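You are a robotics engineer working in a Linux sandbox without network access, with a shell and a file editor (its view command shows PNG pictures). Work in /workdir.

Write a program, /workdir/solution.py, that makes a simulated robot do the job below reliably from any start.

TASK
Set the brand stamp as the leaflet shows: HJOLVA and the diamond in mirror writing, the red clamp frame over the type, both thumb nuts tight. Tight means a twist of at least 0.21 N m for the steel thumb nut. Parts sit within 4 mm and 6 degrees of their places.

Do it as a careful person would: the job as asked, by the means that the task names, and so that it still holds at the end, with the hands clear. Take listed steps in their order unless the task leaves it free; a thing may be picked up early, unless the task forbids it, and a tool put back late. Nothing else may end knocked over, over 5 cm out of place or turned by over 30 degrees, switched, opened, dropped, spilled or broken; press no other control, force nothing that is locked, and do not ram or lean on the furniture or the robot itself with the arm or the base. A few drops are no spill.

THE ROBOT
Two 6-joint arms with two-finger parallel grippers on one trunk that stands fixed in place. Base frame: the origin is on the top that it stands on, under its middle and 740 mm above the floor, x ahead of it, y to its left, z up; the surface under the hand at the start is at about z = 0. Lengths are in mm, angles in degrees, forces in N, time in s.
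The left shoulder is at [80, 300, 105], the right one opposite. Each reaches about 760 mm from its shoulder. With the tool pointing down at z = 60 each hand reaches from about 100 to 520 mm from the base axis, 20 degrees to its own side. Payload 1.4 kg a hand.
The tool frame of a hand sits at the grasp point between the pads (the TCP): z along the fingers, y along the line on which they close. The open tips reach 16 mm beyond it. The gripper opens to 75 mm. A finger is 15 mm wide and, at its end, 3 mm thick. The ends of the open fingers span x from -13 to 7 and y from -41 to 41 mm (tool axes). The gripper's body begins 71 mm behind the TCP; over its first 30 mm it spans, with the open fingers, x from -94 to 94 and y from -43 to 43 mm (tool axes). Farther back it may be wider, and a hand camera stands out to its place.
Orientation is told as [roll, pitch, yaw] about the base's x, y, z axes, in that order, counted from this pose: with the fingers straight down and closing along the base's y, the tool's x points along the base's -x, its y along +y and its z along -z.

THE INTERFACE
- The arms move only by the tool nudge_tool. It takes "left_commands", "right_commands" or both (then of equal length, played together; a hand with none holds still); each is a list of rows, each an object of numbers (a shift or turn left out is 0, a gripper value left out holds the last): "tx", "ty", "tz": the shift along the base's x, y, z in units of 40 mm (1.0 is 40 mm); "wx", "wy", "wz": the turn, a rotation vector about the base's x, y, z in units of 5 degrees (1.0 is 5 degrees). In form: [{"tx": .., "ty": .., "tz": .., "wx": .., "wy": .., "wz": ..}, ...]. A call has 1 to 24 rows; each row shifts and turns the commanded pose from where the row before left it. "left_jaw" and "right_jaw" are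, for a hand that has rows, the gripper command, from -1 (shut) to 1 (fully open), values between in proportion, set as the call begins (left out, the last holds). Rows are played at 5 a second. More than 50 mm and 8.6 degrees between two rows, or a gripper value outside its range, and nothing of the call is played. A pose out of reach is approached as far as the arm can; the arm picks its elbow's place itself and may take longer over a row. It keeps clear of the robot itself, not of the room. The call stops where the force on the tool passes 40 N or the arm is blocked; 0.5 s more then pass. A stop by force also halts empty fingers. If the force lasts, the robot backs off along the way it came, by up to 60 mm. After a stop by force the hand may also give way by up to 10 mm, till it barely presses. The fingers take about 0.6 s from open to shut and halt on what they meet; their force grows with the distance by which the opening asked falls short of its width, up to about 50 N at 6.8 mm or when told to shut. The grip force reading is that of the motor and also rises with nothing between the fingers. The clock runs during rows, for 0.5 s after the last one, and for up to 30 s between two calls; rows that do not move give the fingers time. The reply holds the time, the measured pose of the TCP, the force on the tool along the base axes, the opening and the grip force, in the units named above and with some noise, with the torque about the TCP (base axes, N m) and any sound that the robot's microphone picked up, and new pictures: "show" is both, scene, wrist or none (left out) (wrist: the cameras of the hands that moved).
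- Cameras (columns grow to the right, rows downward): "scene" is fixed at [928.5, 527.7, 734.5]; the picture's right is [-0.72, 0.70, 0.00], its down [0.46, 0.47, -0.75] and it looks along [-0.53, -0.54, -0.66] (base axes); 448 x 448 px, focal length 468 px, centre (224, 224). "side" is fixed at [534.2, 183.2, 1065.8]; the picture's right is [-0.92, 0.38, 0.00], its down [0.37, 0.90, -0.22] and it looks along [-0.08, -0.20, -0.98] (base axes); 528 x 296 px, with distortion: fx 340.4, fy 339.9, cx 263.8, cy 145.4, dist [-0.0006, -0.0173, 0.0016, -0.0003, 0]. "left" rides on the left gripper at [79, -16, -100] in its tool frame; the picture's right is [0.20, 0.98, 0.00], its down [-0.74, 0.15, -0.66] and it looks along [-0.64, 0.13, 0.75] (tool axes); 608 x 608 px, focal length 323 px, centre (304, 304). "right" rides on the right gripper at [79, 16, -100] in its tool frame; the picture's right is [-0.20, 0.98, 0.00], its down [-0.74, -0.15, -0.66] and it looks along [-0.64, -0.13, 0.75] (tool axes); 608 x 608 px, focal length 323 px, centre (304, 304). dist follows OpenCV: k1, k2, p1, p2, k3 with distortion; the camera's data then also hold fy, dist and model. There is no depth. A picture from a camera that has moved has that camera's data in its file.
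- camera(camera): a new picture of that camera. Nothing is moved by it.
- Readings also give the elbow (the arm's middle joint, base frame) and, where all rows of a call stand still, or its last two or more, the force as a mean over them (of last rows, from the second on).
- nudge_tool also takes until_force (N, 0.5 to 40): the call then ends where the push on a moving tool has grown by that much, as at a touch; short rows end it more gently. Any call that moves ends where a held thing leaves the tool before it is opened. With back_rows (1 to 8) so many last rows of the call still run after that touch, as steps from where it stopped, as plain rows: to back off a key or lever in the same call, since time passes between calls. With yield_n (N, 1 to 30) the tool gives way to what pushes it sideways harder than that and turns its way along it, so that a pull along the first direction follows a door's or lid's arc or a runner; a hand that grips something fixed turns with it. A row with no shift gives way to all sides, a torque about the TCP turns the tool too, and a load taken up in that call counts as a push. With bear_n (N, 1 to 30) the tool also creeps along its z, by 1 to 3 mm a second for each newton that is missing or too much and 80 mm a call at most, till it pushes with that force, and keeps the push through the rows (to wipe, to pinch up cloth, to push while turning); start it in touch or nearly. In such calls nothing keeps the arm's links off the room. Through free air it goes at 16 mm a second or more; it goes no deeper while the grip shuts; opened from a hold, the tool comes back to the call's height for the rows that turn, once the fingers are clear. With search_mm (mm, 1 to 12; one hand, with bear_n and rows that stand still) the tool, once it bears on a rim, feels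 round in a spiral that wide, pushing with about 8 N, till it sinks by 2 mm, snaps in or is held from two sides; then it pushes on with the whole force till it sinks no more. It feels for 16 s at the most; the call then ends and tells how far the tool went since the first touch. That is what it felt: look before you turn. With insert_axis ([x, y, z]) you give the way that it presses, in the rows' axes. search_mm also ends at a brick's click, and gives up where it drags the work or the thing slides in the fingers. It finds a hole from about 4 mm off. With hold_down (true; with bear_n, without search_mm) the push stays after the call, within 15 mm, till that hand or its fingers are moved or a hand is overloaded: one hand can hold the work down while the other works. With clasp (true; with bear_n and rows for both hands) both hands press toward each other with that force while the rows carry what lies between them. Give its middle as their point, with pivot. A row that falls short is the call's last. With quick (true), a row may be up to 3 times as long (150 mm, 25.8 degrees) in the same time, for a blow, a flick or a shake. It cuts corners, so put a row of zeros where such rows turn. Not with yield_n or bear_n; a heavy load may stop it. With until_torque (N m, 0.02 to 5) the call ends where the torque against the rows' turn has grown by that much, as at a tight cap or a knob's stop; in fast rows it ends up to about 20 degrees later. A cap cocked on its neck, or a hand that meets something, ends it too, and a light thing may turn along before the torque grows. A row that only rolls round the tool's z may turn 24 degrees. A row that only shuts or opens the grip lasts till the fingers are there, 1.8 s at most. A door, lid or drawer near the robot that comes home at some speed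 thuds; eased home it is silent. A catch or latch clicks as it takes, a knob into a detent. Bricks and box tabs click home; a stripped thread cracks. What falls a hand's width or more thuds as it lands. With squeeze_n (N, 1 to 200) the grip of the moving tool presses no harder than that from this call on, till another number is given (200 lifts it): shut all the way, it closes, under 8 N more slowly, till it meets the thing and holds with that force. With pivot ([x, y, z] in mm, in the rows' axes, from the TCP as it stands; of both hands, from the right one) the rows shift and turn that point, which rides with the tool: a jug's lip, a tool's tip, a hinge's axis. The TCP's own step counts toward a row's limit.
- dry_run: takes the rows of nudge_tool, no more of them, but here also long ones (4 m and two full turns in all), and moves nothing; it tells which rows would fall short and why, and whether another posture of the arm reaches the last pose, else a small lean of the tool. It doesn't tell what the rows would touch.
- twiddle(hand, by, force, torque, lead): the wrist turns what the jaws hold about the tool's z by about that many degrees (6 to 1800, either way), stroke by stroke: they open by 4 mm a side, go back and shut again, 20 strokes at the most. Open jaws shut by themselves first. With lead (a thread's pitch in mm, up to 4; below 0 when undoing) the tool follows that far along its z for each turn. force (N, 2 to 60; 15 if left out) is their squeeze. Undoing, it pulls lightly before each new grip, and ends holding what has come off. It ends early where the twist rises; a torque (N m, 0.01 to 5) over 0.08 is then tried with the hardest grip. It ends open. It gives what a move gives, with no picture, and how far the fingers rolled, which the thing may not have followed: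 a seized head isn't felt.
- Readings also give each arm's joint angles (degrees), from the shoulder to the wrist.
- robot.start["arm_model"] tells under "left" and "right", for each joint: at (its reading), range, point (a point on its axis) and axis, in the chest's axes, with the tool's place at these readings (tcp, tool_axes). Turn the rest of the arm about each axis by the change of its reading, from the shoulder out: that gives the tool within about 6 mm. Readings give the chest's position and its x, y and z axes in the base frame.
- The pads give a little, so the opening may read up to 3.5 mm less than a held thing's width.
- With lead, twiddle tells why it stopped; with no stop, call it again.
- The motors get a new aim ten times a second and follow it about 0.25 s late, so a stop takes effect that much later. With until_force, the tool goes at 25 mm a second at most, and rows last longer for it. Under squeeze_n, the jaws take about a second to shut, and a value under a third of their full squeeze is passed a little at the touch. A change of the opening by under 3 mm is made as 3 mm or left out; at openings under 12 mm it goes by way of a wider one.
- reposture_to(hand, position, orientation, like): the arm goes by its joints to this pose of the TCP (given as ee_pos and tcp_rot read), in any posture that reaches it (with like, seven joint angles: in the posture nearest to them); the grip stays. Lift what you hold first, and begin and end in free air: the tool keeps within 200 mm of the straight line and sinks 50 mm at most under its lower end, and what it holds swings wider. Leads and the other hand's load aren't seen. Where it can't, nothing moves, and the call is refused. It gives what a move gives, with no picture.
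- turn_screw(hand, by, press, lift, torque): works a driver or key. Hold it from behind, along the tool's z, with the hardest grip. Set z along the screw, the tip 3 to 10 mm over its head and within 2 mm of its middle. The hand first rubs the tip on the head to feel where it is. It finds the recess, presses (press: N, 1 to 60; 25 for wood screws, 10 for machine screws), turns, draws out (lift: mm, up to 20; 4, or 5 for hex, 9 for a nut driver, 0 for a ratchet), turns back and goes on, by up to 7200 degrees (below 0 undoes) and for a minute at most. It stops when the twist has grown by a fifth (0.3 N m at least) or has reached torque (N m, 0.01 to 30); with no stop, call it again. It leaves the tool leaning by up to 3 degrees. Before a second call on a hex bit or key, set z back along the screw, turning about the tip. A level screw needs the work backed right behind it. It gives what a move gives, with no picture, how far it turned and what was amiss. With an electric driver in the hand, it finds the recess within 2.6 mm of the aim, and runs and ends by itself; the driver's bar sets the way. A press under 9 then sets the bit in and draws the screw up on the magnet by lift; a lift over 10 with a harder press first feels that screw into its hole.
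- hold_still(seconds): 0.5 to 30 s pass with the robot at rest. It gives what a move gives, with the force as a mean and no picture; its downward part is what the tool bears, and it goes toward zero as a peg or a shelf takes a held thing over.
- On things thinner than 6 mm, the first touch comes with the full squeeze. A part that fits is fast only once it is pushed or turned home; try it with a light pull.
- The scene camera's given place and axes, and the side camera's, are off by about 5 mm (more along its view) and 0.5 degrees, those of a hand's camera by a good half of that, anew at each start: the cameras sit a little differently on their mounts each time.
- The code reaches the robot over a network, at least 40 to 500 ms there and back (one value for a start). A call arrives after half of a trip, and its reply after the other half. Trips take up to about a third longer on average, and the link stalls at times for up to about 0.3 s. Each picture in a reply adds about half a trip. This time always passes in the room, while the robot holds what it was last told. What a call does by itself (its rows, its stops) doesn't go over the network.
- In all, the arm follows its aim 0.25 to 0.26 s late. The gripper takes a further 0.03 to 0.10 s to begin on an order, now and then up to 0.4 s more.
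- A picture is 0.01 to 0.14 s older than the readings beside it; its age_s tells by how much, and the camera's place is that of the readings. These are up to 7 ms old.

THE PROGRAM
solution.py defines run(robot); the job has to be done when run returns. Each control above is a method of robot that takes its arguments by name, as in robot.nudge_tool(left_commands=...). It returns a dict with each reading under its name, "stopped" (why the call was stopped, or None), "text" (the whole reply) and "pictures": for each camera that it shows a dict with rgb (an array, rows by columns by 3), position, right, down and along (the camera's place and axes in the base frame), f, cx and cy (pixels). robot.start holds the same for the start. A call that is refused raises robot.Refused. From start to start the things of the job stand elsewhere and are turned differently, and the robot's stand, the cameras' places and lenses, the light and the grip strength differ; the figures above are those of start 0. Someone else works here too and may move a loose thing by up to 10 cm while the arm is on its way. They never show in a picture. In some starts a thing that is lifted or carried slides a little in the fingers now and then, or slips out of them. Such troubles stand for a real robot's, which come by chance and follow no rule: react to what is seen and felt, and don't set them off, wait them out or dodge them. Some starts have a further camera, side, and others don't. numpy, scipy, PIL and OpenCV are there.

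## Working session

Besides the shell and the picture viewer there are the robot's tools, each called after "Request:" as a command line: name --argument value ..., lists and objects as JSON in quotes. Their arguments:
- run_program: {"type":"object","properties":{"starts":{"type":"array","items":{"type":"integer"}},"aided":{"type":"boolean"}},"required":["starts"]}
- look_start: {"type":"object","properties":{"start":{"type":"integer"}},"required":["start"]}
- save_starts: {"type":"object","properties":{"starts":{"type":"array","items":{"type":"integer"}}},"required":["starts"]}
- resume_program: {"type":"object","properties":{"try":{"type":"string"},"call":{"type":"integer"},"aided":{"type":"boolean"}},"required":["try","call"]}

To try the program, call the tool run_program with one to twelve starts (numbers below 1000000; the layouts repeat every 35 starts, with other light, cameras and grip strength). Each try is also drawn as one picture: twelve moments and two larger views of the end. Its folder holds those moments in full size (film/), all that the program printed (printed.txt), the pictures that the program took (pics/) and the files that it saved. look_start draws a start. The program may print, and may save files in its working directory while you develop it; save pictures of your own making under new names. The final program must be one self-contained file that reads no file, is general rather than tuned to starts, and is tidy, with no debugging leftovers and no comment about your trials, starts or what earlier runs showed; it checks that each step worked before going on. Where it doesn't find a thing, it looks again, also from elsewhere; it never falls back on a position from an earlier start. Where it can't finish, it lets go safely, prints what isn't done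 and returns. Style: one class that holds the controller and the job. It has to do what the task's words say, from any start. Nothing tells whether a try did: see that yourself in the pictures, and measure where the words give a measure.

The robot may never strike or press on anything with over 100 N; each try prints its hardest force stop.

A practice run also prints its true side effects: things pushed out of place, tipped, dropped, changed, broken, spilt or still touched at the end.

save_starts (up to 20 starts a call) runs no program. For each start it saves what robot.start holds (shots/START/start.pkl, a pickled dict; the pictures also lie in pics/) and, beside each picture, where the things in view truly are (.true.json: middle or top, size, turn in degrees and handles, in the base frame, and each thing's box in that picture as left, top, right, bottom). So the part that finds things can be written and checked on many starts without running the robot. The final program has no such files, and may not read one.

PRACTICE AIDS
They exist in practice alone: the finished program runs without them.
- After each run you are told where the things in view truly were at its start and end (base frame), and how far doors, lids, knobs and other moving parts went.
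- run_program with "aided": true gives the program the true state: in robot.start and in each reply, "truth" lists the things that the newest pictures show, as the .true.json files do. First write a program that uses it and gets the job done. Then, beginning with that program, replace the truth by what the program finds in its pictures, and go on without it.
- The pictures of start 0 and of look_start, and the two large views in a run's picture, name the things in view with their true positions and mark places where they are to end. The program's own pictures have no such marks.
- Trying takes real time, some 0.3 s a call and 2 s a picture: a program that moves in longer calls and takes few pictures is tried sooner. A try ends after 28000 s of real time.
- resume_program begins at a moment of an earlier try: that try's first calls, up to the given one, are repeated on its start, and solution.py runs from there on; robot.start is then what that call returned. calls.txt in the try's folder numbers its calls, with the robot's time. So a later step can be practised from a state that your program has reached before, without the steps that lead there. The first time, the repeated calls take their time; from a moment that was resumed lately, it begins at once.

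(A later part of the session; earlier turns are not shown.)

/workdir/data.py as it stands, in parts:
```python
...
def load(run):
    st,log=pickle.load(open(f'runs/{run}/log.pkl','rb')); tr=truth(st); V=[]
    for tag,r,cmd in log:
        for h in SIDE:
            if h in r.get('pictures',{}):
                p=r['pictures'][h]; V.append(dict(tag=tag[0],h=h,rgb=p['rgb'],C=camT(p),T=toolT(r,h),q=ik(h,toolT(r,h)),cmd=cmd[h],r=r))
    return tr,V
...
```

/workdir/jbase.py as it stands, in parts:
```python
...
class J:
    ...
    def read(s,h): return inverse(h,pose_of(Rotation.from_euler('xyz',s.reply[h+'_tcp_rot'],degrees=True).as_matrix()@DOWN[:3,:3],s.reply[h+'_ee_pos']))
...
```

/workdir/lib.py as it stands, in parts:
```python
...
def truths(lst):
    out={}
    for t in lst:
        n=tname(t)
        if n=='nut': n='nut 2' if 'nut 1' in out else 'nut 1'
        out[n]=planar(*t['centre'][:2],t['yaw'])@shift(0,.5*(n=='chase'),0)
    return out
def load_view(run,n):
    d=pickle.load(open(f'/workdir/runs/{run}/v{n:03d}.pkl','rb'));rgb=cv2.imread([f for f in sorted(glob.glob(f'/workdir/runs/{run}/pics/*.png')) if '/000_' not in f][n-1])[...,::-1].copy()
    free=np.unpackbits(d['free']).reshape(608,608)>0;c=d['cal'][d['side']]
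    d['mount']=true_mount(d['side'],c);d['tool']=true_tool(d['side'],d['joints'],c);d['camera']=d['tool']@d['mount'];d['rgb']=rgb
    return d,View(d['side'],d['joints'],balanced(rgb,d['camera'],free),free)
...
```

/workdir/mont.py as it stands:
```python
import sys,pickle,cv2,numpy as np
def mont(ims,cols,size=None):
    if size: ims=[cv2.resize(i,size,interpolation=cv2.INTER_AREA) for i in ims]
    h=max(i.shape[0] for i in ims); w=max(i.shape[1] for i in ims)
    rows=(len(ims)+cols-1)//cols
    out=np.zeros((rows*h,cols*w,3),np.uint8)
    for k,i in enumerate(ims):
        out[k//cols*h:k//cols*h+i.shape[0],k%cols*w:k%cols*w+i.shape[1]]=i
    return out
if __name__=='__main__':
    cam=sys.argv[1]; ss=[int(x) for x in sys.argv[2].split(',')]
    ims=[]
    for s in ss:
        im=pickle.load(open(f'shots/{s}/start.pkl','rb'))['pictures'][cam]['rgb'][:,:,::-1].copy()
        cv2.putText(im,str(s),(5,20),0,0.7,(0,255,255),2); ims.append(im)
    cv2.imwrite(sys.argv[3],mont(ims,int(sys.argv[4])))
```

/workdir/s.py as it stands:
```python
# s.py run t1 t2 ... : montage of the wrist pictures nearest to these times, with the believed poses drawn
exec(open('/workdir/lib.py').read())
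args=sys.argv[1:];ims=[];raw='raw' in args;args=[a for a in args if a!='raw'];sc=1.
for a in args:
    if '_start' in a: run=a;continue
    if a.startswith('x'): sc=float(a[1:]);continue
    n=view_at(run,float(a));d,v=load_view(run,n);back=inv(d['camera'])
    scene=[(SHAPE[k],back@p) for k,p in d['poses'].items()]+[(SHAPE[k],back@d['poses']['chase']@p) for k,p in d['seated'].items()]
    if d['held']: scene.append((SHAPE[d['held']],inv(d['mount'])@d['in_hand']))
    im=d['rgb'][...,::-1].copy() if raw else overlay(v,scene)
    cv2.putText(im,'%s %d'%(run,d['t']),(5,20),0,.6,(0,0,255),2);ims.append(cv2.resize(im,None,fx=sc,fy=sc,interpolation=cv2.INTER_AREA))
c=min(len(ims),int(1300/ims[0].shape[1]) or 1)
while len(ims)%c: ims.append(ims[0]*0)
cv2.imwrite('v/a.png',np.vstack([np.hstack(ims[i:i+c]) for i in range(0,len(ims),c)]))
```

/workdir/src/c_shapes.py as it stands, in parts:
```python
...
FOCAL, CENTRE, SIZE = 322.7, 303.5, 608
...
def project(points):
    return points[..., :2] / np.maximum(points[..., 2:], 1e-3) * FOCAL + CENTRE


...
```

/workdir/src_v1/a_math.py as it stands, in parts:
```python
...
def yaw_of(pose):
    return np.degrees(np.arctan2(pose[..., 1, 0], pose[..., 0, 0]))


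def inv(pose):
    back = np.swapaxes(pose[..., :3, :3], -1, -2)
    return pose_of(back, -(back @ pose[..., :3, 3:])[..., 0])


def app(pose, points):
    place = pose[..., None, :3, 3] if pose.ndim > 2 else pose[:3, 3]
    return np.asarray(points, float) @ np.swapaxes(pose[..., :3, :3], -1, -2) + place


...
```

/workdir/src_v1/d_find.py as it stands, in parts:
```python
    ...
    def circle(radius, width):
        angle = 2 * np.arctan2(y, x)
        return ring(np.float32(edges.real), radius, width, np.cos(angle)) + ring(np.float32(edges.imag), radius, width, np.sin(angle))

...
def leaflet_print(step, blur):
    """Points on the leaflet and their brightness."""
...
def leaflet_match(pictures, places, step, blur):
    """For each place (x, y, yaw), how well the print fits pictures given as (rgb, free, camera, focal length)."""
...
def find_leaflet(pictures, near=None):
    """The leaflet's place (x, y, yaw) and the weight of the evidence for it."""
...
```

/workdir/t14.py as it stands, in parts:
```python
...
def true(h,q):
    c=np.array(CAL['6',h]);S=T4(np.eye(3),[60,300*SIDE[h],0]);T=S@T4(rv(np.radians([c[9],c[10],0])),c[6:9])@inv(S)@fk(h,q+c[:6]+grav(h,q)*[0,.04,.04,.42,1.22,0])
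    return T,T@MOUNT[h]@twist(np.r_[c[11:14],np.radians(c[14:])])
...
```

Request:
run_program --starts '[6,12,8,4,10,27,15,34,17,26]' --aided true

```text
start 6: the program ran to its end; ended at 1446 s after 639 calls; force stops 0; side effects: none; picture: runs/017_start6/film.png
truly, at the start (base frame, mm): stamp chase middle [380.0, 50.0, 20.0], turned -90.0 degrees; diamond type middle [266.0, -260.0, 18.0], turned -70.0 degrees; letter a type middle [434.0, -257.0, 18.0], turned 130.0 degrees; letter v type middle [295.0, 182.0, 18.0], turned 155.0 degrees; letter l type middle [332.0, -306.0, 18.0], turned -96.0 degrees; letter o type middle [292.0, 436.0, 18.0], turned 149.0 degrees; letter j type middle [429.0, -143.0, 18.0], turned 175.0 degrees; letter h type middle [494.0, 80.0, 18.0], turned -2.0 degrees; clamp frame middle [136.0, 90.0, 5.0], turned -92.0 degrees; steel thumb nut middle [482.0, 158.0, 6.0], turned -22.0 degrees; steel thumb nut middle [229.0, -32.0, 6.0], turned 117.0 degrees; leaflet middle [638.0, 63.0, 133.0], turned -93.0 degrees; trial roll middle [690.0, -500.0, 49.0], turned -130.0 degrees
truly, at the end (base frame, mm): stamp chase middle [380.0, 50.0, 20.0], turned -90.0 degrees; diamond type middle [380.0, 126.0, 28.0], turned 90.0 degrees; letter a type middle [380.0, 103.0, 28.0], turned -90.0 degrees; letter v type middle [380.0, 75.0, 28.0], turned -90.0 degrees; letter l type middle [380.0, 51.0, 28.0], turned -90.0 degrees; letter o type middle [380.0, 26.0, 28.0], turned 90.0 degrees; letter j type middle [380.0, 2.0, 28.0], turned -90.0 degrees; letter h type middle [380.0, -20.0, 28.0], turned -90.0 degrees; clamp frame middle [379.0, 49.0, 23.0], turned -90.0 degrees; steel thumb nut middle [380.0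, 170.0, 33.0], turned -111.0 degrees; steel thumb nut middle [380.0, -70.0, 33.0], turned 78.0 degrees
Trying again: the nut 2 was not seen under the hand.
The stamp is set.

start 12: the program ran to its end; ended at 1476 s after 767 calls; force stops 0; side effects: none; picture: runs/017_start12/film.png
truly, at the start (base frame, mm): stamp chase middle [406.0, 97.0, 20.0], turned -138.0 degrees; diamond type middle [269.0, -71.0, 18.0], turned -34.0 degrees; letter a type middle [248.0, 183.0, 18.0], turned 84.0 degrees; letter v type middle [587.0, 144.0, 18.0], turned -123.0 degrees; letter l type middle [500.0, 57.0, 18.0], turned -156.0 degrees; letter o type middle [452.0, 355.0, 18.0], turned 117.0 degrees; letter j type middle [184.0, 246.0, 18.0], turned 55.0 degrees; letter h type middle [605.0, 234.0, 18.0], turned -83.0 degrees; clamp frame middle [320.0, 147.0, 5.0], turned -137.0 degrees; steel thumb nut middle [450.0, 272.0, 6.0], turned 88.0 degrees; steel thumb nut middle [162.0, -63.0, 6.0], turned -169.0 degrees; trial roll middle [276.0, -488.0, 49.0], turned -175.0 degrees; leaflet middle [577.0, -84.0, 133.0], turned -137.0 degrees
truly, at the end (base frame, mm): stamp chase middle [406.0, 97.0, 20.0], turned -138.0 degrees; diamond type middle [463.0, 148.0, 28.0], turned 42.0 degrees; letter a type middle [446.0, 132.0, 28.0], turned -138.0 degrees; letter v type middle [425.0, 114.0, 28.0], turned -138.0 degrees; letter l type middle [407.0, 98.0, 28.0], turned -138.0 degrees; letter o type middle [388.0, 82.0, 28.0], turned -138.0 degrees; letter j type middle [370.0, 66.0, 28.0], turned -138.0 degrees; letter h type middle [353.0, 50.0, 28.0], turned -138.0 degrees; clamp frame middle [406.0, 97.0, 23.0], turned -138.0 degrees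; steel thumb nut middle [496.0, 177.0, 33.0], turned 67.0 degrees; steel thumb nut middle [317.0, 18.0, 33.0], turned -150.0 degrees; trial roll middle [276.0, -488.0, 49.0], turned -175.0 degrees; leaflet middle [577.0, -84.0, 133.0], turned -137.0 degrees
Trying again: the left arm was stopped: stopped in row 3 (left hand): the held thing left the tool; the commanded pose is now the measured one.
The stamp is set.

start 8: the program ran to its end; ended at 228 s after 91 calls; force stops 0; side effects: none; picture: runs/017_start8/film.png
truly, at the start (base frame, mm): stamp chase middle [170.0, 29.0, 20.0], turned -110.0 degrees; diamond type middle [311.0, -224.0, 18.0], turned 126.0 degrees; letter a type middle [498.0, -282.0, 18.0], turned 153.0 degrees; letter v type middle [279.0, 365.0, 18.0], turned -102.0 degrees; letter l type middle [400.0, -141.0, 18.0], turned 47.0 degrees; letter o type middle [168.0, 391.0, 18.0], turned -48.0 degrees; letter j type middle [373.0, -218.0, 18.0], turned 118.0 degrees; letter h type middle [341.0, 220.0, 18.0], turned 59.0 degrees; clamp frame middle [362.0, 42.0, 5.0], turned -72.0 degrees; steel thumb nut middle [371.0, 362.0, 6.0], turned -112.0 degrees; steel thumb nut middle [180.0, -241.0, 6.0], turned 77.0 degrees; leaflet middle [638.0, 96.0, 133.0], turned -85.0 degrees; trial roll middle [690.0, -500.0, 49.0], turned -130.0 degrees
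truly, at the end (base frame, mm): stamp chase middle [170.0, 29.0, 20.0], turned -110.0 degrees; diamond type middle [311.0, -224.0, 18.0], turned 126.0 degrees; letter a type middle [498.0, -282.0, 18.0], turned 153.0 degrees; letter v type middle [279.0, 365.0, 18.0], turned -102.0 degrees; letter l type middle [400.0, -141.0, 18.0], turned 47.0 degrees; letter o type middle [168.0, 391.0, 18.0], turned -48.0 degrees; letter j type middle [373.0, -218.0, 18.0], turned 118.0 degrees; letter h type middle [341.0, 220.0, 18.0], turned 59.0 degrees; clamp frame middle [362.0, 42.0, 5.0], turned -72.0 degrees; steel thumb nut middle [371.0, 362.0, 6.0], turned -112.0 degrees; steel thumb nut middle [180.0, -241.0, 6.0], turned 77.0 degrees; leaflet middle [638.0, 96.0, 133.0], turned -85.0 degrees
Giving up: the A cannot be found.
Not done: the diamond is not set, the A is not set, the V is not set, the L is not set, the O is not set, the J is not set, the H is not set, the frame is not set, the nut 1 is not set, the nut 2 is not set.

start 4: the program ran to its end; ended at 1400 s after 696 calls; force stops 0; side effects: none; picture: runs/017_start4/film.png
truly, at the start (base frame, mm): stamp chase middle [323.0, 69.0, 20.0], turned -96.0 degrees; diamond type middle [480.0, -113.0, 18.0], turned -116.0 degrees; letter a type middle [131.0, -28.0, 18.0], turned 92.0 degrees; letter v type middle [450.0, 219.0, 18.0], turned 147.0 degrees; letter l type middle [257.0, -133.0, 18.0], turned 89.0 degrees; letter o type middle [344.0, 479.0, 18.0], turned -51.0 degrees; letter j type middle [447.0, -4.0, 18.0], turned 53.0 degrees; letter h type middle [160.0, 365.0, 18.0], turned -56.0 degrees; clamp frame middle [215.0, 100.0, 5.0], turned -90.0 degrees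; steel thumb nut middle [427.0, 149.0, 6.0], turned -117.0 degrees; steel thumb nut middle [333.0, -118.0, 6.0], turned -60.0 degrees; leaflet middle [591.0, 145.0, 133.0], turned -89.0 degrees; trial roll middle [640.0, -450.0, 49.0], turned -130.0 degrees
truly, at the end (base frame, mm): stamp chase middle [323.0, 69.0, 20.0], turned -96.0 degrees; diamond type middle [331.0, 144.0, 28.0], turned -96.0 degrees; letter a type middle [329.0, 121.0, 28.0], turned -96.0 degrees; letter v type middle [326.0, 94.0, 28.0], turned -96.0 degrees; letter l type middle [323.0, 70.0, 28.0], turned -96.0 degrees; letter o type middle [321.0, 45.0, 28.0], turned -96.0 degrees; letter j type middle [318.0, 21.0, 28.0], turned -96.0 degrees; letter h type middle [316.0, -1.0, 28.0], turned 84.0 degrees; clamp frame middle [323.0, 68.0, 23.0], turned -96.0 degrees; steel thumb nut middle [336.0, 188.0, 33.0], turned -111.0 degrees; steel thumb nut middle [310.0, -51.0, 33.0], turned -61.0 degrees; leaflet middle [591.0, 145.0, 133.0], turned -89.0 degrees; trial roll middle [640.0, -450.0, 49.0], turned -130.0 degrees
The stamp is set.

start 10: the program ran to its end; ended at 2076 s after 921 calls; force stops 0; side effects: none; picture: runs/017_start10/film.png
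truly, at the start (base frame, mm): stamp chase middle [306.0, 83.0, 20.0], turned -10.0 degrees; diamond type middle [609.0, 161.0, 18.0], turned -134.0 degrees; letter a type middle [491.0, 114.0, 18.0], turned -154.0 degrees; letter v type middle [123.0, -9.0, 18.0], turned 56.0 degrees; letter l type middle [662.0, 88.0, 18.0], turned -136.0 degrees; letter o type middle [406.0, -121.0, 18.0], turned 29.0 degrees; letter j type middle [467.0, 197.0, 18.0], turned -175.0 degrees; letter h type middle [113.0, 86.0, 18.0], turned -18.0 degrees; clamp frame middle [376.0, -34.0, 5.0], turned -1.0 degrees; steel thumb nut middle [297.0, 187.0, 6.0], turned -18.0 degrees; steel thumb nut middle [461.0, -179.0, 6.0], turned -131.0 degrees; leaflet middle [478.0, 340.0, 133.0], turned -4.0 degrees
truly, at the end (base frame, mm): stamp chase middle [306.0, 82.0, 20.0], turned -10.0 degrees; diamond type middle [231.0, 96.0, 28.0], turned -10.0 degrees; letter a type middle [254.0, 92.0, 28.0], turned -10.0 degrees; letter v type middle [281.0, 87.0, 28.0], turned -10.0 degrees; letter l type middle [305.0, 83.0, 28.0], turned -10.0 degrees; letter o type middle [329.0, 79.0, 28.0], turned 170.0 degrees; letter j type middle [353.0, 74.0, 28.0], turned -10.0 degrees; letter h type middle [375.0, 70.0, 28.0], turned -10.0 degrees; clamp frame middle [306.0, 83.0, 23.0], turned -10.0 degrees; steel thumb nut middle [187.0, 103.0, 33.0], turned -66.0 degrees; steel thumb nut middle [424.0, 62.0, 33.0], turned -106.0 degrees; leaflet middle [478.0, 340.0, 133.0], turned -4.0 degrees
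Trying again: the L was not seen under the hand.
Trying again: the L was not seen under the hand.
Trying again: the L was not seen under the hand.
Trying again: the fingers did not get hold of the L.
Trying again: the L was not seen under the hand.
Trying again: the fingers did not get hold of the L.
Trying again: the L was not seen under the hand.
Trying again: the fingers did not get hold of the L.
Trying again: the fingers did not get hold of the L.
Trying again: the fingers did not get hold of the L.
Trying again: the fingers did not get hold of the L.
Trying again: the fingers did not get hold of the L.
The stamp is set.

start 27: the program ran to its end; ended at 1397 s after 738 calls; force stops 0; side effects: none; picture: runs/017_start27/film.png
truly, at the start (base frame, mm): stamp chase middle [330.0, 50.0, 20.0], turned -90.0 degrees; diamond type middle [438.0, -5.0, 18.0], turned -104.0 degrees; letter a type middle [396.0, -245.0, 18.0], turned -11.0 degrees; letter v type middle [183.0, 288.0, 18.0], turned -123.0 degrees; letter l type middle [475.0, 107.0, 18.0], turned -29.0 degrees; letter o type middle [92.0, 18.0, 18.0], turned 54.0 degrees; letter j type middle [104.0, -167.0, 18.0], turned -102.0 degrees; letter h type middle [293.0, 261.0, 18.0], turned -177.0 degrees; clamp frame middle [219.0, 16.0, 5.0], turned -78.0 degrees; steel thumb nut middle [312.0, 394.0, 6.0], turned 9.0 degrees; steel thumb nut middle [236.0, -354.0, 6.0], turned -93.0 degrees; leaflet middle [610.0, 138.0, 133.0], turned -89.0 degrees; trial roll middle [640.0, -500.0, 49.0], turned -130.0 degrees
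truly, at the end (base frame, mm): stamp chase middle [330.0, 50.0, 20.0], turned -90.0 degrees; diamond type middle [330.0, 126.0, 28.0], turned -90.0 degrees; letter a type middle [330.0, 103.0, 28.0], turned -90.0 degrees; letter v type middle [330.0, 75.0, 28.0], turned -90.0 degrees; letter l type middle [330.0, 51.0, 28.0], turned -90.0 degrees; letter o type middle [330.0, 26.0, 28.0], turned 90.0 degrees; letter j type middle [330.0, 2.0, 28.0], turned -90.0 degrees; letter h type middle [330.0, -20.0, 28.0], turned 90.0 degrees; clamp frame middle [329.0, 49.0, 23.0], turned -90.0 degrees; steel thumb nut middle [330.0, 170.0, 33.0], turned -27.0 degrees; steel thumb nut middle [330.0, -70.0, 33.0], turned -131.0 degrees; leaflet middle [610.0, 138.0, 133.0], turned -89.0 degrees
Trying again: the left hand would come too close to the robot.
Trying again: the right hand would come too close to the robot.
Trying again: the right hand would come too close to the robot.
Trying again: the left hand would come too close to the robot.
The stamp is set.

start 15: the program ran to its end; ended at 38 s after 20 calls; force stops 0; side effects: none; picture: runs/017_start15/film.png
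truly, at the start (base frame, mm): stamp chase middle [402.0, 132.0, 20.0], turned -139.0 degrees; diamond type middle [393.0, -150.0, 18.0], turned 107.0 degrees; letter a type middle [185.0, 207.0, 18.0], turned 53.0 degrees; letter v type middle [518.0, 394.0, 18.0], turned -41.0 degrees; letter l type middle [194.0, 76.0, 18.0], turned -125.0 degrees; letter o type middle [288.0, 205.0, 18.0], turned -74.0 degrees; letter j type middle [244.0, 19.0, 18.0], turned -49.0 degrees; letter h type middle [666.0, 320.0, 18.0], turned 54.0 degrees; clamp frame middle [423.0, 464.0, 5.0], turned -112.0 degrees; steel thumb nut middle [571.0, 156.0, 6.0], turned -14.0 degrees; steel thumb nut middle [295.0, -17.0, 6.0], turned 125.0 degrees; trial roll middle [276.0, -488.0, 49.0], turned -175.0 degrees; leaflet middle [634.0, -16.0, 133.0], turned -128.0 degrees
truly, at the end (base frame, mm): stamp chase middle [402.0, 132.0, 20.0], turned -139.0 degrees; diamond type middle [393.0, -150.0, 18.0], turned 107.0 degrees; letter a type middle [185.0, 207.0, 18.0], turned 53.0 degrees; letter v type middle [518.0, 394.0, 18.0], turned -41.0 degrees; letter l type middle [194.0, 76.0, 18.0], turned -125.0 degrees; letter o type middle [288.0, 205.0, 18.0], turned -74.0 degrees; letter j type middle [244.0, 19.0, 18.0], turned -49.0 degrees; letter h type middle [666.0, 320.0, 18.0], turned 54.0 degrees; clamp frame middle [423.0, 464.0, 5.0], turned -112.0 degrees; steel thumb nut middle [571.0, 156.0, 6.0], turned -14.0 degrees; steel thumb nut middle [295.0, -17.0, 6.0], turned 125.0 degrees; trial roll middle [276.0, -488.0, 49.0], turned -175.0 degrees; leaflet middle [634.0, -16.0, 133.0], turned -128.0 degrees
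Giving up: the leaflet cannot be found.
Not done: the diamond is not set, the A is not set, the V is not set, the L is not set, the O is not set, the J is not set, the H is not set, the frame is not set, the nut 1 is not set, the nut 2 is not set.

start 34: the program ran to its end; ended at 1032 s after 578 calls; force stops 0; side effects: none; picture: runs/017_start34/film.png
truly, at the start (base frame, mm): stamp chase middle [468.0, -94.0, 20.0], turned -174.0 degrees; diamond type middle [277.0, -245.0, 18.0], turned -9.0 degrees; letter a type middle [137.0, -32.0, 18.0], turned 86.0 degrees; letter v type middle [588.0, -191.0, 18.0], turned -37.0 degrees; letter l type middle [124.0, -116.0, 18.0], turned -98.0 degrees; letter o type middle [676.0, -93.0, 18.0], turned -76.0 degrees; letter j type middle [370.0, 179.0, 18.0], turned 14.0 degrees; letter h type middle [598.0, 107.0, 18.0], turned 135.0 degrees; clamp frame middle [505.0, 24.0, 5.0], turned 176.0 degrees; steel thumb nut middle [466.0, 152.0, 6.0], turned 122.0 degrees; steel thumb nut middle [242.0, 128.0, 6.0], turned -18.0 degrees; leaflet middle [571.0, -342.0, 133.0], turned -178.0 degrees
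truly, at the end (base frame, mm): stamp chase middle [468.0, -94.0, 20.0], turned -174.0 degrees; diamond type middle [543.0, -86.0, 28.0], turned 6.0 degrees; letter a type middle [520.0, -89.0, 28.0], turned -174.0 degrees; letter v type middle [493.0, -91.0, 28.0], turned -174.0 degrees; letter l type middle [469.0, -94.0, 28.0], turned -174.0 degrees; letter o type middle [444.0, -96.0, 28.0], turned 6.0 degrees; letter j type middle [420.0, -99.0, 28.0], turned -174.0 degrees; letter h type middle [396.0, -101.0, 28.0], turned -174.0 degrees; clamp frame middle [467.0, -95.0, 23.0], turned -174.0 degrees; steel thumb nut middle [587.0, -81.0, 41.0], turned 109.0 degrees; steel thumb nut middle [242.0, 128.0, 6.0], turned -18.0 degrees; leaflet middle [571.0, -342.0, 133.0], turned -178.0 degrees; trial roll middle [-100.0, -390.0, 49.0], turned 140.0 degrees
Trying again: the A was not seen under the hand.
Trying again: the L was not seen under the hand.
Trying again: the L was not seen under the hand.
Trying again: the L was not seen under the hand.
Trying again: the L was not seen under the hand.
Trying again: the L was not seen under the hand.
Trying again: the L was not seen under the hand.
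Trying again: the L was not seen under the hand.
Trying again: the O was not seen under the hand.
Trying again: the O was not seen under the hand.
Trying again: the O was not seen under the hand.
Trying again: the O was not seen under the hand.
Trying again: the O was not seen under the hand.
Trying again: the O was not seen under the hand.
Trying again: the O was not seen under the hand.
Trying again: the O was not seen under the hand.
Trying again: the H does not go down.
Trying again: the nut 1 does not sit right.
Giving up: the nut 1 is out of reach.
Not done: the nut 1 is not set, the nut 2 is not set.

start 17: the program ran to its end; ended at 243 s after 85 calls; force stops 0; side effects: none; picture: runs/017_start17/film.png
truly, at the start (base frame, mm): stamp chase middle [391.0, 23.0, 20.0], turned -86.0 degrees; diamond type middle [113.0, 0.0, 18.0], turned -107.0 degrees; letter a type middle [297.0, -324.0, 18.0], turned 159.0 degrees; letter v type middle [411.0, 305.0, 18.0], turned -108.0 degrees; letter l type middle [144.0, -244.0, 18.0], turned -93.0 degrees; letter o type middle [209.0, 193.0, 18.0], turned -109.0 degrees; letter j type middle [374.0, -295.0, 18.0], turned -141.0 degrees; letter h type middle [206.0, -7.0, 18.0], turned 158.0 degrees; clamp frame middle [279.0, 102.0, 5.0], turned -93.0 degrees; steel thumb nut middle [504.0, 207.0, 6.0], turned 77.0 degrees; steel thumb nut middle [490.0, 52.0, 6.0], turned 62.0 degrees; leaflet middle [649.0, -24.0, 133.0], turned -91.0 degrees; trial roll middle [690.0, -500.0, 49.0], turned -130.0 degrees
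truly, at the end (base frame, mm): stamp chase middle [391.0, 23.0, 20.0], turned -86.0 degrees; diamond type middle [113.0, 0.0, 18.0], turned -107.0 degrees; letter a type middle [297.0, -324.0, 18.0], turned 159.0 degrees; letter v type middle [411.0, 305.0, 18.0], turned -108.0 degrees; letter l type middle [144.0, -244.0, 18.0], turned -93.0 degrees; letter o type middle [209.0, 193.0, 18.0], turned -109.0 degrees; letter j type middle [374.0, -295.0, 18.0], turned -141.0 degrees; letter h type middle [206.0, -7.0, 18.0], turned 158.0 degrees; clamp frame middle [279.0, 102.0, 5.0], turned -93.0 degrees; steel thumb nut middle [504.0, 207.0, 6.0], turned 77.0 degrees; steel thumb nut middle [490.0, 52.0, 6.0], turned 62.0 degrees
Giving up: the L cannot be found.
Not done: the diamond is not set, the A is not set, the V is not set, the L is not set, the O is not set, the J is not set, the H is not set, the frame is not set, the nut 1 is not set, the nut 2 is not set.

start 26: the program ran to its end; ended at 1394 s after 672 calls; force stops 0; side effects: none; picture: runs/017_start26/film.png
truly, at the start (base frame, mm): stamp chase middle [400.0, 37.0, 20.0], turned 132.0 degrees; diamond type middle [329.0, -9.0, 18.0], turned -125.0 degrees; letter a type middle [480.0, -214.0, 18.0], turned -152.0 degrees; letter v type middle [179.0, -51.0, 18.0], turned 85.0 degrees; letter l type middle [612.0, -351.0, 18.0], turned -21.0 degrees; letter o type middle [59.0, 129.0, 18.0], turned -18.0 degrees; letter j type middle [407.0, -209.0, 18.0], turned 94.0 degrees; letter h type middle [219.0, 84.0, 18.0], turned 90.0 degrees; clamp frame middle [380.0, -328.0, 5.0], turned -52.0 degrees; steel thumb nut middle [148.0, 39.0, 6.0], turned -30.0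 degrees; steel thumb nut middle [586.0, -184.0, 6.0], turned -117.0 degrees; leaflet middle [573.0, 127.0, 133.0], turned -49.0 degrees
truly, at the end (base frame, mm): stamp chase middle [400.0, 36.0, 20.0], turned 132.0 degrees; diamond type middle [451.0, -20.0, 28.0], turned -48.0 degrees; letter a type middle [436.0, -3.0, 28.0], turned 132.0 degrees; letter v type middle [417.0, 18.0, 28.0], turned 132.0 degrees; letter l type middle [401.0, 36.0, 28.0], turned 132.0 degrees; letter o type middle [385.0, 54.0, 28.0], turned -48.0 degrees; letter j type middle [369.0, 72.0, 28.0], turned 131.0 degrees; letter h type middle [353.0, 90.0, 28.0], turned 131.0 degrees; clamp frame middle [401.0, 37.0, 23.0], turned 132.0 degrees; steel thumb nut middle [321.0, 126.0, 33.0], turned -2.0 degrees; steel thumb nut middle [480.0, -53.0, 33.0], turned -105.0 degrees; leaflet middle [573.0, 127.0, 133.0], turned -49.0 degrees
Trying again: the J was not seen under the hand.
The stamp is set.
```

```bash
cd /workdir; grep leaflet runs/017_start15/log.txt; grep "saw\|no [A-Z]\|look" runs/017_start8/log.txt | cut -c1-70 | head -50 | paste - - ; echo; grep "no L\|saw L" runs/017_start17/log.txt | head; grep -c look runs/017_start17/log.txt
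```

```text
  11 leaflet [296.   71.   45.3] 0.12
  17 leaflet [ 676.    24.  -130.6] 0.14
  25 leaflet [ 670.    21.  -130.6] 0.13
  38 leaflet [288.   57.   46.3] 0.09
  28 look left	  29 look right
  29   saw L q 0.98 n 42 s inf [ 403.3 -132.8    8.7    1.6   -1.7   4	  40 look left
  40   saw V q 0.94 n 34 s inf [284.3 347.4 -18.8  -1.1  -3.4 -99.7]	  40   saw frame q 0.82 n 157 s inf [372.3  25.7  -0.7  -6.3  -0.8 108
  40   saw nut 1 q 0.90 n 52 s inf [367.3 329.   -3.1  -2.3   0.2  -0.	  44 look left
  44   saw V q 1.00 n 40 s 3 	  44   saw chase q 1.00 n 114 s inf [ 166.6   16.     8.6   -1.7   -1.
  44   saw frame q 0.98 n 63 s 9 	  44   saw nut 1 q 0.94 n 52 s 4 
  50 look left	  50   saw frame q 1.00 n 63 s 3 
  55 look left	  55   saw L q 1.00 n 29 s 0 
  55   saw diamond q 0.94 n 35 s inf [ 313.4 -227.7   -2.3    0.3    0	  55   saw nut 2 q 1.00 n 52 s inf [ 181.3 -246.    -2.3   -0.2   -0.8
  62 look left	  62   saw V q 0.89 n 80 s 2 
  62   saw H q 0.98 n 50 s inf [ 342.4  214.1    1.9   -0.8   -1.5 -12	  62   saw frame q 0.99 n 120 s 4 
  62   saw nut 1 q 0.94 n 52 s 3 	  70 look right
  70   saw diamond q 1.00 n 41 s 1 	  70   saw J q 1.00 n 39 s inf [ 377.9 -217.3    2.5   -1.    -0.7  11
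  70   saw L q 0.92 n 26 s 3 	  70   saw chase q 0.96 n 76 s 5 
  70   saw nut 2 q 0.98 n 52 s 2 	  75 look right
  81 look right	  92 look left
  92   saw O q 0.84 n 88 s inf [169.8 387.4  -0.8  -0.6   0.4 132.3]	 101 look left
 106 look left	 106   saw frame q 1.00 n 99 s 7 
 110 look left	 110   saw diamond q 1.00 n 20 s 3 
 110   saw L q 1.00 n 23 s 3 	 110   saw J q 1.00 n 29 s 1 
 110   saw chase q 0.99 n 112 s 23 	 110   saw frame q 1.00 n 54 s 7 
 120 look right	 120   saw J q 0.86 n 63 s 3 
 126 look right	 136 look left
 141 look left	 145 look left
 152 look left	 152   saw V q 1.00 n 68 s 3 

32
```

```bash
cd /workdir && grep "PLAN L\| L q\|TROUB\|shut\| pre" runs/017_start10/log.txt | awk '$1>380 && $1<1050' | cut -c1-100 | head -48; grep "PLAN [LOA]\| [LOA] q\|TROUB\|nut 1" runs/017_start34/log.txt | awk '$1>100' | cut -c1-100 | head -70 | awk 'NR%1==0' | tail -62
```

```text
 413 PLAN L 14.0 left [ -0.   -7.8  31.3  35.2 -35.2  84.9] 0.0 [np.float64(46.0), False]
 420   saw L q 0.87 n 107 s 5 
 426   no L q 0.70 n 87 [1.  0.9]
 450   saw L q 0.85 n 40 s inf [ 663.1   87.7   -0.     0.3    0.4 -136.6]
 450 TROUBLE the L was not seen under the hand
 454 PLAN L 19.1 left [ -0.   -7.8  31.3  35.2 -35.2  84.9] 0.0 [np.float64(46.0), False]
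 459   saw L q 0.83 n 82 s 1 
 473   saw L q 0.95 n 61 s 5 
 473 TROUBLE the L was not seen under the hand
 477 PLAN L 24.2 left [ -0.   -7.8  31.3  35.2 -35.2  84.9] 0.0 [np.float64(46.0), False]
 482   saw L q 0.81 n 78 s 5 
 513   saw L q 0.82 n 40 s inf [ 662.7   87.8    0.     0.2    0.5 -136.7]
 513 TROUBLE the L was not seen under the hand
 516 PLAN L 27.8 left [  8.4  -0.   30.6  76.1  -0.  163.1] -25.0 [np.float64(60.0), False]
 522   saw L q 0.90 n 96 s 4 
 529   saw L q 0.83 n 109 s 5 
 535   pre [-2.1 -0.2  0.   0.3 -0.   0. ]
 537   shut 32.0
 537 TROUBLE the fingers did not get hold of the L
 554   saw L q 0.79 n 39 s inf [ 663.3   87.6   -0.1    0.2    0.4 -136.6]
 554 PLAN L 29.1 left [ -0.   -7.8  31.3  35.2 -35.2  84.9] 0.0 [np.float64(46.0), False]
 560   saw L q 0.83 n 78 s 1 
 584   saw L q 0.93 n 57 s inf [ 666.4   86.    -2.     0.4    0.1 -137. ]
 584 TROUBLE the L was not seen under the hand
 588 PLAN L 32.9 left [  8.4  -0.   30.6  76.1  -0.  163.1] -25.0 [np.float64(60.0), False]
 592   saw L q 0.86 n 96 s 4 
 599   saw L q 0.91 n 109 s 10 
 605   pre [-4.5 -1.6  0.2  0.6 -0.4 -0.2]
 608   shut 32.0
 608 TROUBLE the fingers did not get hold of the L
 625   saw L q 0.97 n 35 s inf [ 664.3   86.1   -2.9    0.1    0.2 -140.5]
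 625 PLAN L 34.6 left [ -0.   -8.4  30.6  39.  -39.   83.7] 0.0 [np.float64(46.0), False]
 631   saw L q 0.83 n 82 s 2 
 645   saw L q 0.98 n 60 s 4 
 645 TROUBLE the L was not seen under the hand
 649 PLAN L 37.4 left [  8.4  -0.   30.6  76.1  -0.  163.1] -25.0 [np.float64(60.0), False]
 653   saw L q 0.91 n 96 s 3 
 660   saw L q 0.88 n 83 s 1 
 666   pre [ 7.8  4.7  4.6 -0.7  0.8  0.4]
 668   shut 33.3
 668 TROUBLE the fingers did not get hold of the L
 685   saw L q 0.85 n 48 s inf [ 671.6   92.2   -3.7   -0.2    0.8 -167.1]
 685 PLAN L 25.5 left [  7.8  -0.   31.3  68.9  -0.  166.3] -25.0 [np.float64(60.0), False]
 691   saw L q 0.75 n 99 s 12 
 697   saw L q 0.80 n 109 s 1 
 700   pre [ 0.7  0.4 -0.5  0.4  0.   0. ]
 702   shut 32.0
 702 TROUBLE the fingers did not get hold of the L
 157   saw A q 0.99 n 126 s 2 
 157   saw L q 0.98 n 65 s 1 
 171   saw nut 1 q 1.00 n 52 s 1 
 181 PLAN A 5.1 right [  5.5  -0.   32.4  46.6  -0.  173.9] 0.0 [np.float64(50.0), True]
 190   saw A q 0.83 n 98 s 3 
 196   no nut 1 q 0.74 n 53 [1.  0.7]
 196   saw A q 0.73 n 123 s 1 
 208   no nut 1 q 0.71 n 52 [1.  0.5]
 238   no nut 1 q 0.73 n 52 [1.  0.5]
 300   no nut 1 q 0.80 n 50 [1.  0.4]
 327   no nut 1 q 0.82 n 50 [1.  0.4]
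 327 PLAN L 9.6 right [  0.  -0.  31.   0.  -0. 180.] 0.0 [np.float64(50.0), False]
 343   saw L q 0.82 n 73 s 4 
 343 TROUBLE the L was not seen under the hand
 346 PLAN L 9.7 right [-0. -0. 31.  0. -0. 90.] 0.0 [np.float64(46.0), False]
 348   saw L q 0.91 n 75 s 2 
 353   saw L q 0.91 n 93 s 2 
 374 PLAN L 4.1 right [  6.8  -0.   32.4  31.3  -0.  177.3] 0.0 [np.float64(50.0), True]
 384   saw L q 0.99 n 67 s 5 
 384   saw nut 1 q 1.00 n 42 s 3 
 384 TROUBLE the L was not seen under the hand
 386 PLAN L 9.1 right [  6.8  -0.   32.4  31.3  -0.  177.3] 0.0 [np.float64(50.0), True]
 394   saw L q 0.99 n 68 s 4 
 394   saw nut 1 q 0.98 n 42 s 1 
 394 TROUBLE the L was not seen under the hand
 397 PLAN L 14.1 right [  6.8  -0.   32.4  31.3  -0.  177.3] 0.0 [np.float64(50.0), True]
 404   saw L q 0.99 n 67 s 4 
 404   saw nut 1 q 1.00 n 41 s 1 
 404 TROUBLE the L was not seen under the hand
 406 PLAN L 14.9 right [  7.8  -0.   31.3  68.9  -0.  166.3] 13.0 [np.float64(55.2), True]
 410   saw L q 0.73 n 88 s 3 
 414   no L q 0.72 n 106 [1.  0.9]
 419   saw L q 0.79 n 78 s 4 
 419 TROUBLE the L was not seen under the hand
 422 PLAN L 17.3 right [  5.5  -0.   32.4  46.6  -0.  173.9] -25.0 [np.float64(60.0), True]
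 426   no L q 0.70 n 98 [1.  0.8]
 430   no nut 1 q 0.91 n 35 [1.  0.4]
 430   saw L q 0.82 n 72 s 4 
 430 TROUBLE the L was not seen under the hand
 433 PLAN L 19.1 right [  6.8  -0.   32.4  31.3  -0.  177.3] 0.0 [np.float64(50.0), True]
 441   saw L q 0.85 n 81 s 6 
 441   saw nut 1 q 1.00 n 40 s 1 
 441 TROUBLE the L was not seen under the hand
 444 PLAN L 19.9 right [  7.8  -0.   31.3  68.9  -0.  166.3] 13.0 [np.float64(55.2), True]
 447   saw L q 0.73 n 85 s 3 
 451   saw L q 0.76 n 104 s 6 
 487 PLAN O 22.2 right [ -0.  -10.8  31.3  35.2 -35.2  84.9] 13.0 [np.float64(57.2), False]
 492   saw O q 0.78 n 74 s 7 
 504   no nut 1 q 0.96 n 52 [1.  0.6]
 504   saw O q 0.87 n 54 s 5 
 504 TROUBLE the O was not seen under the hand
 507 PLAN O 27.2 right [ -0.  -10.8  31.3  35.2 -35.2  84.9] 13.0 [np.float64(57.2), False]
 512   saw O q 0.73 n 74 s 9 
 525   no nut 1 q 0.96 n 52 [1.  0.6]
 525   saw O q 0.87 n 54 s 7 
 525 TROUBLE the O was not seen under the hand
 527 PLAN O 32.2 right [ -0.  -10.8  31.3  35.2 -35.2  84.9] 13.0 [np.float64(57.2), False]
 532   no nut 1 q 0.89 n 53 [1.  0.5]
 532   saw O q 0.74 n 73 s 7 
 544   no nut 1 q 0.94 n 52 [1.  0.6]
 544   saw O q 0.83 n 54 s 4 
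 544 TROUBLE the O was not seen under the hand
```

```bash
cd /workdir && rm -f v/a.png; python3 s.py x0.7 017_start34 343 378 414 492 017_start10 426 531 017_start8 70 75 017_start15 11; tail -14 runs/017_start34/log.txt | cut -c1-120 | grep -v "^.....\(MAP\|CAL\|SD\)"
```

```text
1014   no nut 1 q 0.94 n 69 [1.  0.8]
1017 look right
1017   saw chase q 0.89 n 56 s 2 
1017   no nut 1 q 0.96 n 70 [1.  0.8]
1017 TROUBLE the nut 1 does not sit right
1024 look right
1024   no nut 1 q 0.71 n 38 [0.5 1. ]
1024   saw chase q 0.93 n 59 s 15 
1028 look right
1028   saw nut 1 q 0.81 n 32 s inf [613.7 -70.4   6.2   0.3  -0.9   0. ]
```

View /workdir/v/a.png

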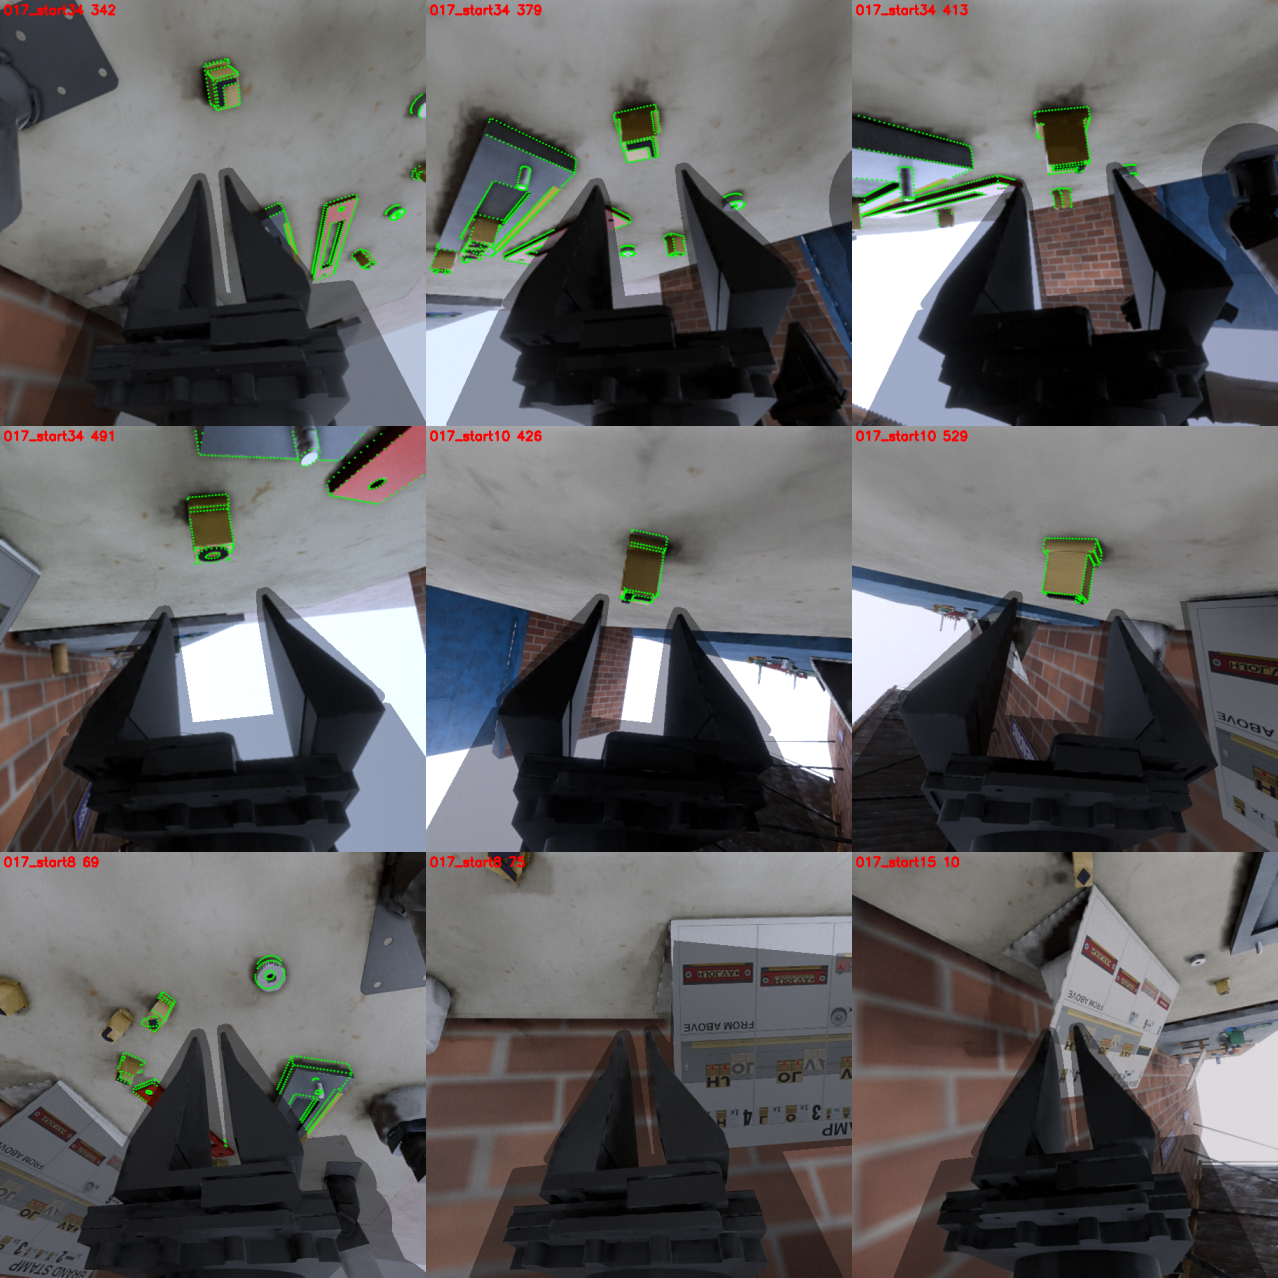

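```bash
cd /workdir && cat > t33.py <<'E'
exec(open('/workdir/lib.py').read())
run=sys.argv[1];ims=[];st=int(run.split('start')[1])
N=len(glob.glob(f'runs/{run}/v*.pkl'));pics=[]
T=truths([t for t in json.load(open(f'shots/{st}/pics/000_scene.true.json'))['things']]);L=T['leaflet']
for n in range(1,min(N,10)+1):
    d,v=load_view(run,n);im=d['rgb'][...,::-1].copy()
    p,sh=leaflet_print(12,2);s=app(inv(d['camera'])@L,p);u=project(s)
    for k in np.nonzero((s[:,2]>10)&(sh<.8))[0]: cv2.circle(im,tuple(np.clip(u[k],-9,700).astype(int).tolist()),3,(0,255,0),-1)
    ims.append(cv2.resize(im,(300,300),interpolation=cv2.INTER_AREA));pics.append((d['rgb'],v.free,d['camera'],FOCAL))
    print(n,d['side'],'%.2f'%leaflet_match(pics[-1:],np.array([[*L[:2,3],yaw_of(L)]]),10,4)[0],find_leaflet(pics[-1:],[*L[:2,3],yaw_of(L)]))
ims.append(cv2.resize(cv2.imread(f'runs/{run}/pics/000_scene.png'),(300,300)))
while len(ims)%4: ims.append(ims[0]*0)
cv2.imwrite('v/a.png',np.vstack([np.hstack(ims[i:i+4]) for i in range(0,len(ims),4)]))
E
rm -f v/a.png; python3 t33.py 017_start15; grep -h leaflet runs/017_start*/log.txt | awk '{printf "%s:%s ",$1,$NF}'
```

```text
1 left -0.00 (array([ 608.  ,    4.  , -121.75]), np.float64(0.011289628515420154))
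2 right -0.00 (array([ 652.  ,  -10.  , -129.88]), np.float64(0.010270513151079642))
3 left -0.08 (array([ 605.04,   13.92, -134.28]), np.float64(0.03527196528520249))
4 right -0.03 (array([ 662.96,  -12.08, -135.82]), np.float64(0.08560020904333467))
5 left -0.07 (array([ 604.08,   13.92, -134.28]), np.float64(0.17143229664430376))
6 right 0.03 (array([ 663.92,   13.92, -130.8 ]), np.float64(0.19015672691372582))
7 left -0.08 (array([ 604.08,   13.92, -134.88]), np.float64(0.008591804809452186))
8 right -0.02 (array([ 656.  ,   13.92, -129.9 ]), np.float64(0.1319311512931389))
9 left -0.06 (array([ 604.08,   13.92, -129.88]), np.float64(0.0669859953143641))
10 right -0.05 (array([ 663.92,   -6.  , -130.8 ]), np.float64(0.08259552073002724))
14:0.37 118:1.75 11:0.34 120:2.84 11:0.12 17:0.14 25:0.13 38:0.09 12:0.89 12:0.65 42:2.24 11:0.12 17:0.20 26:0.40 116:4.47 11:0.44 77:2.34 12:0.30 88:3.07 13:0.47 68:2.62 10:0.04 16:0.20 25:0.28 
```

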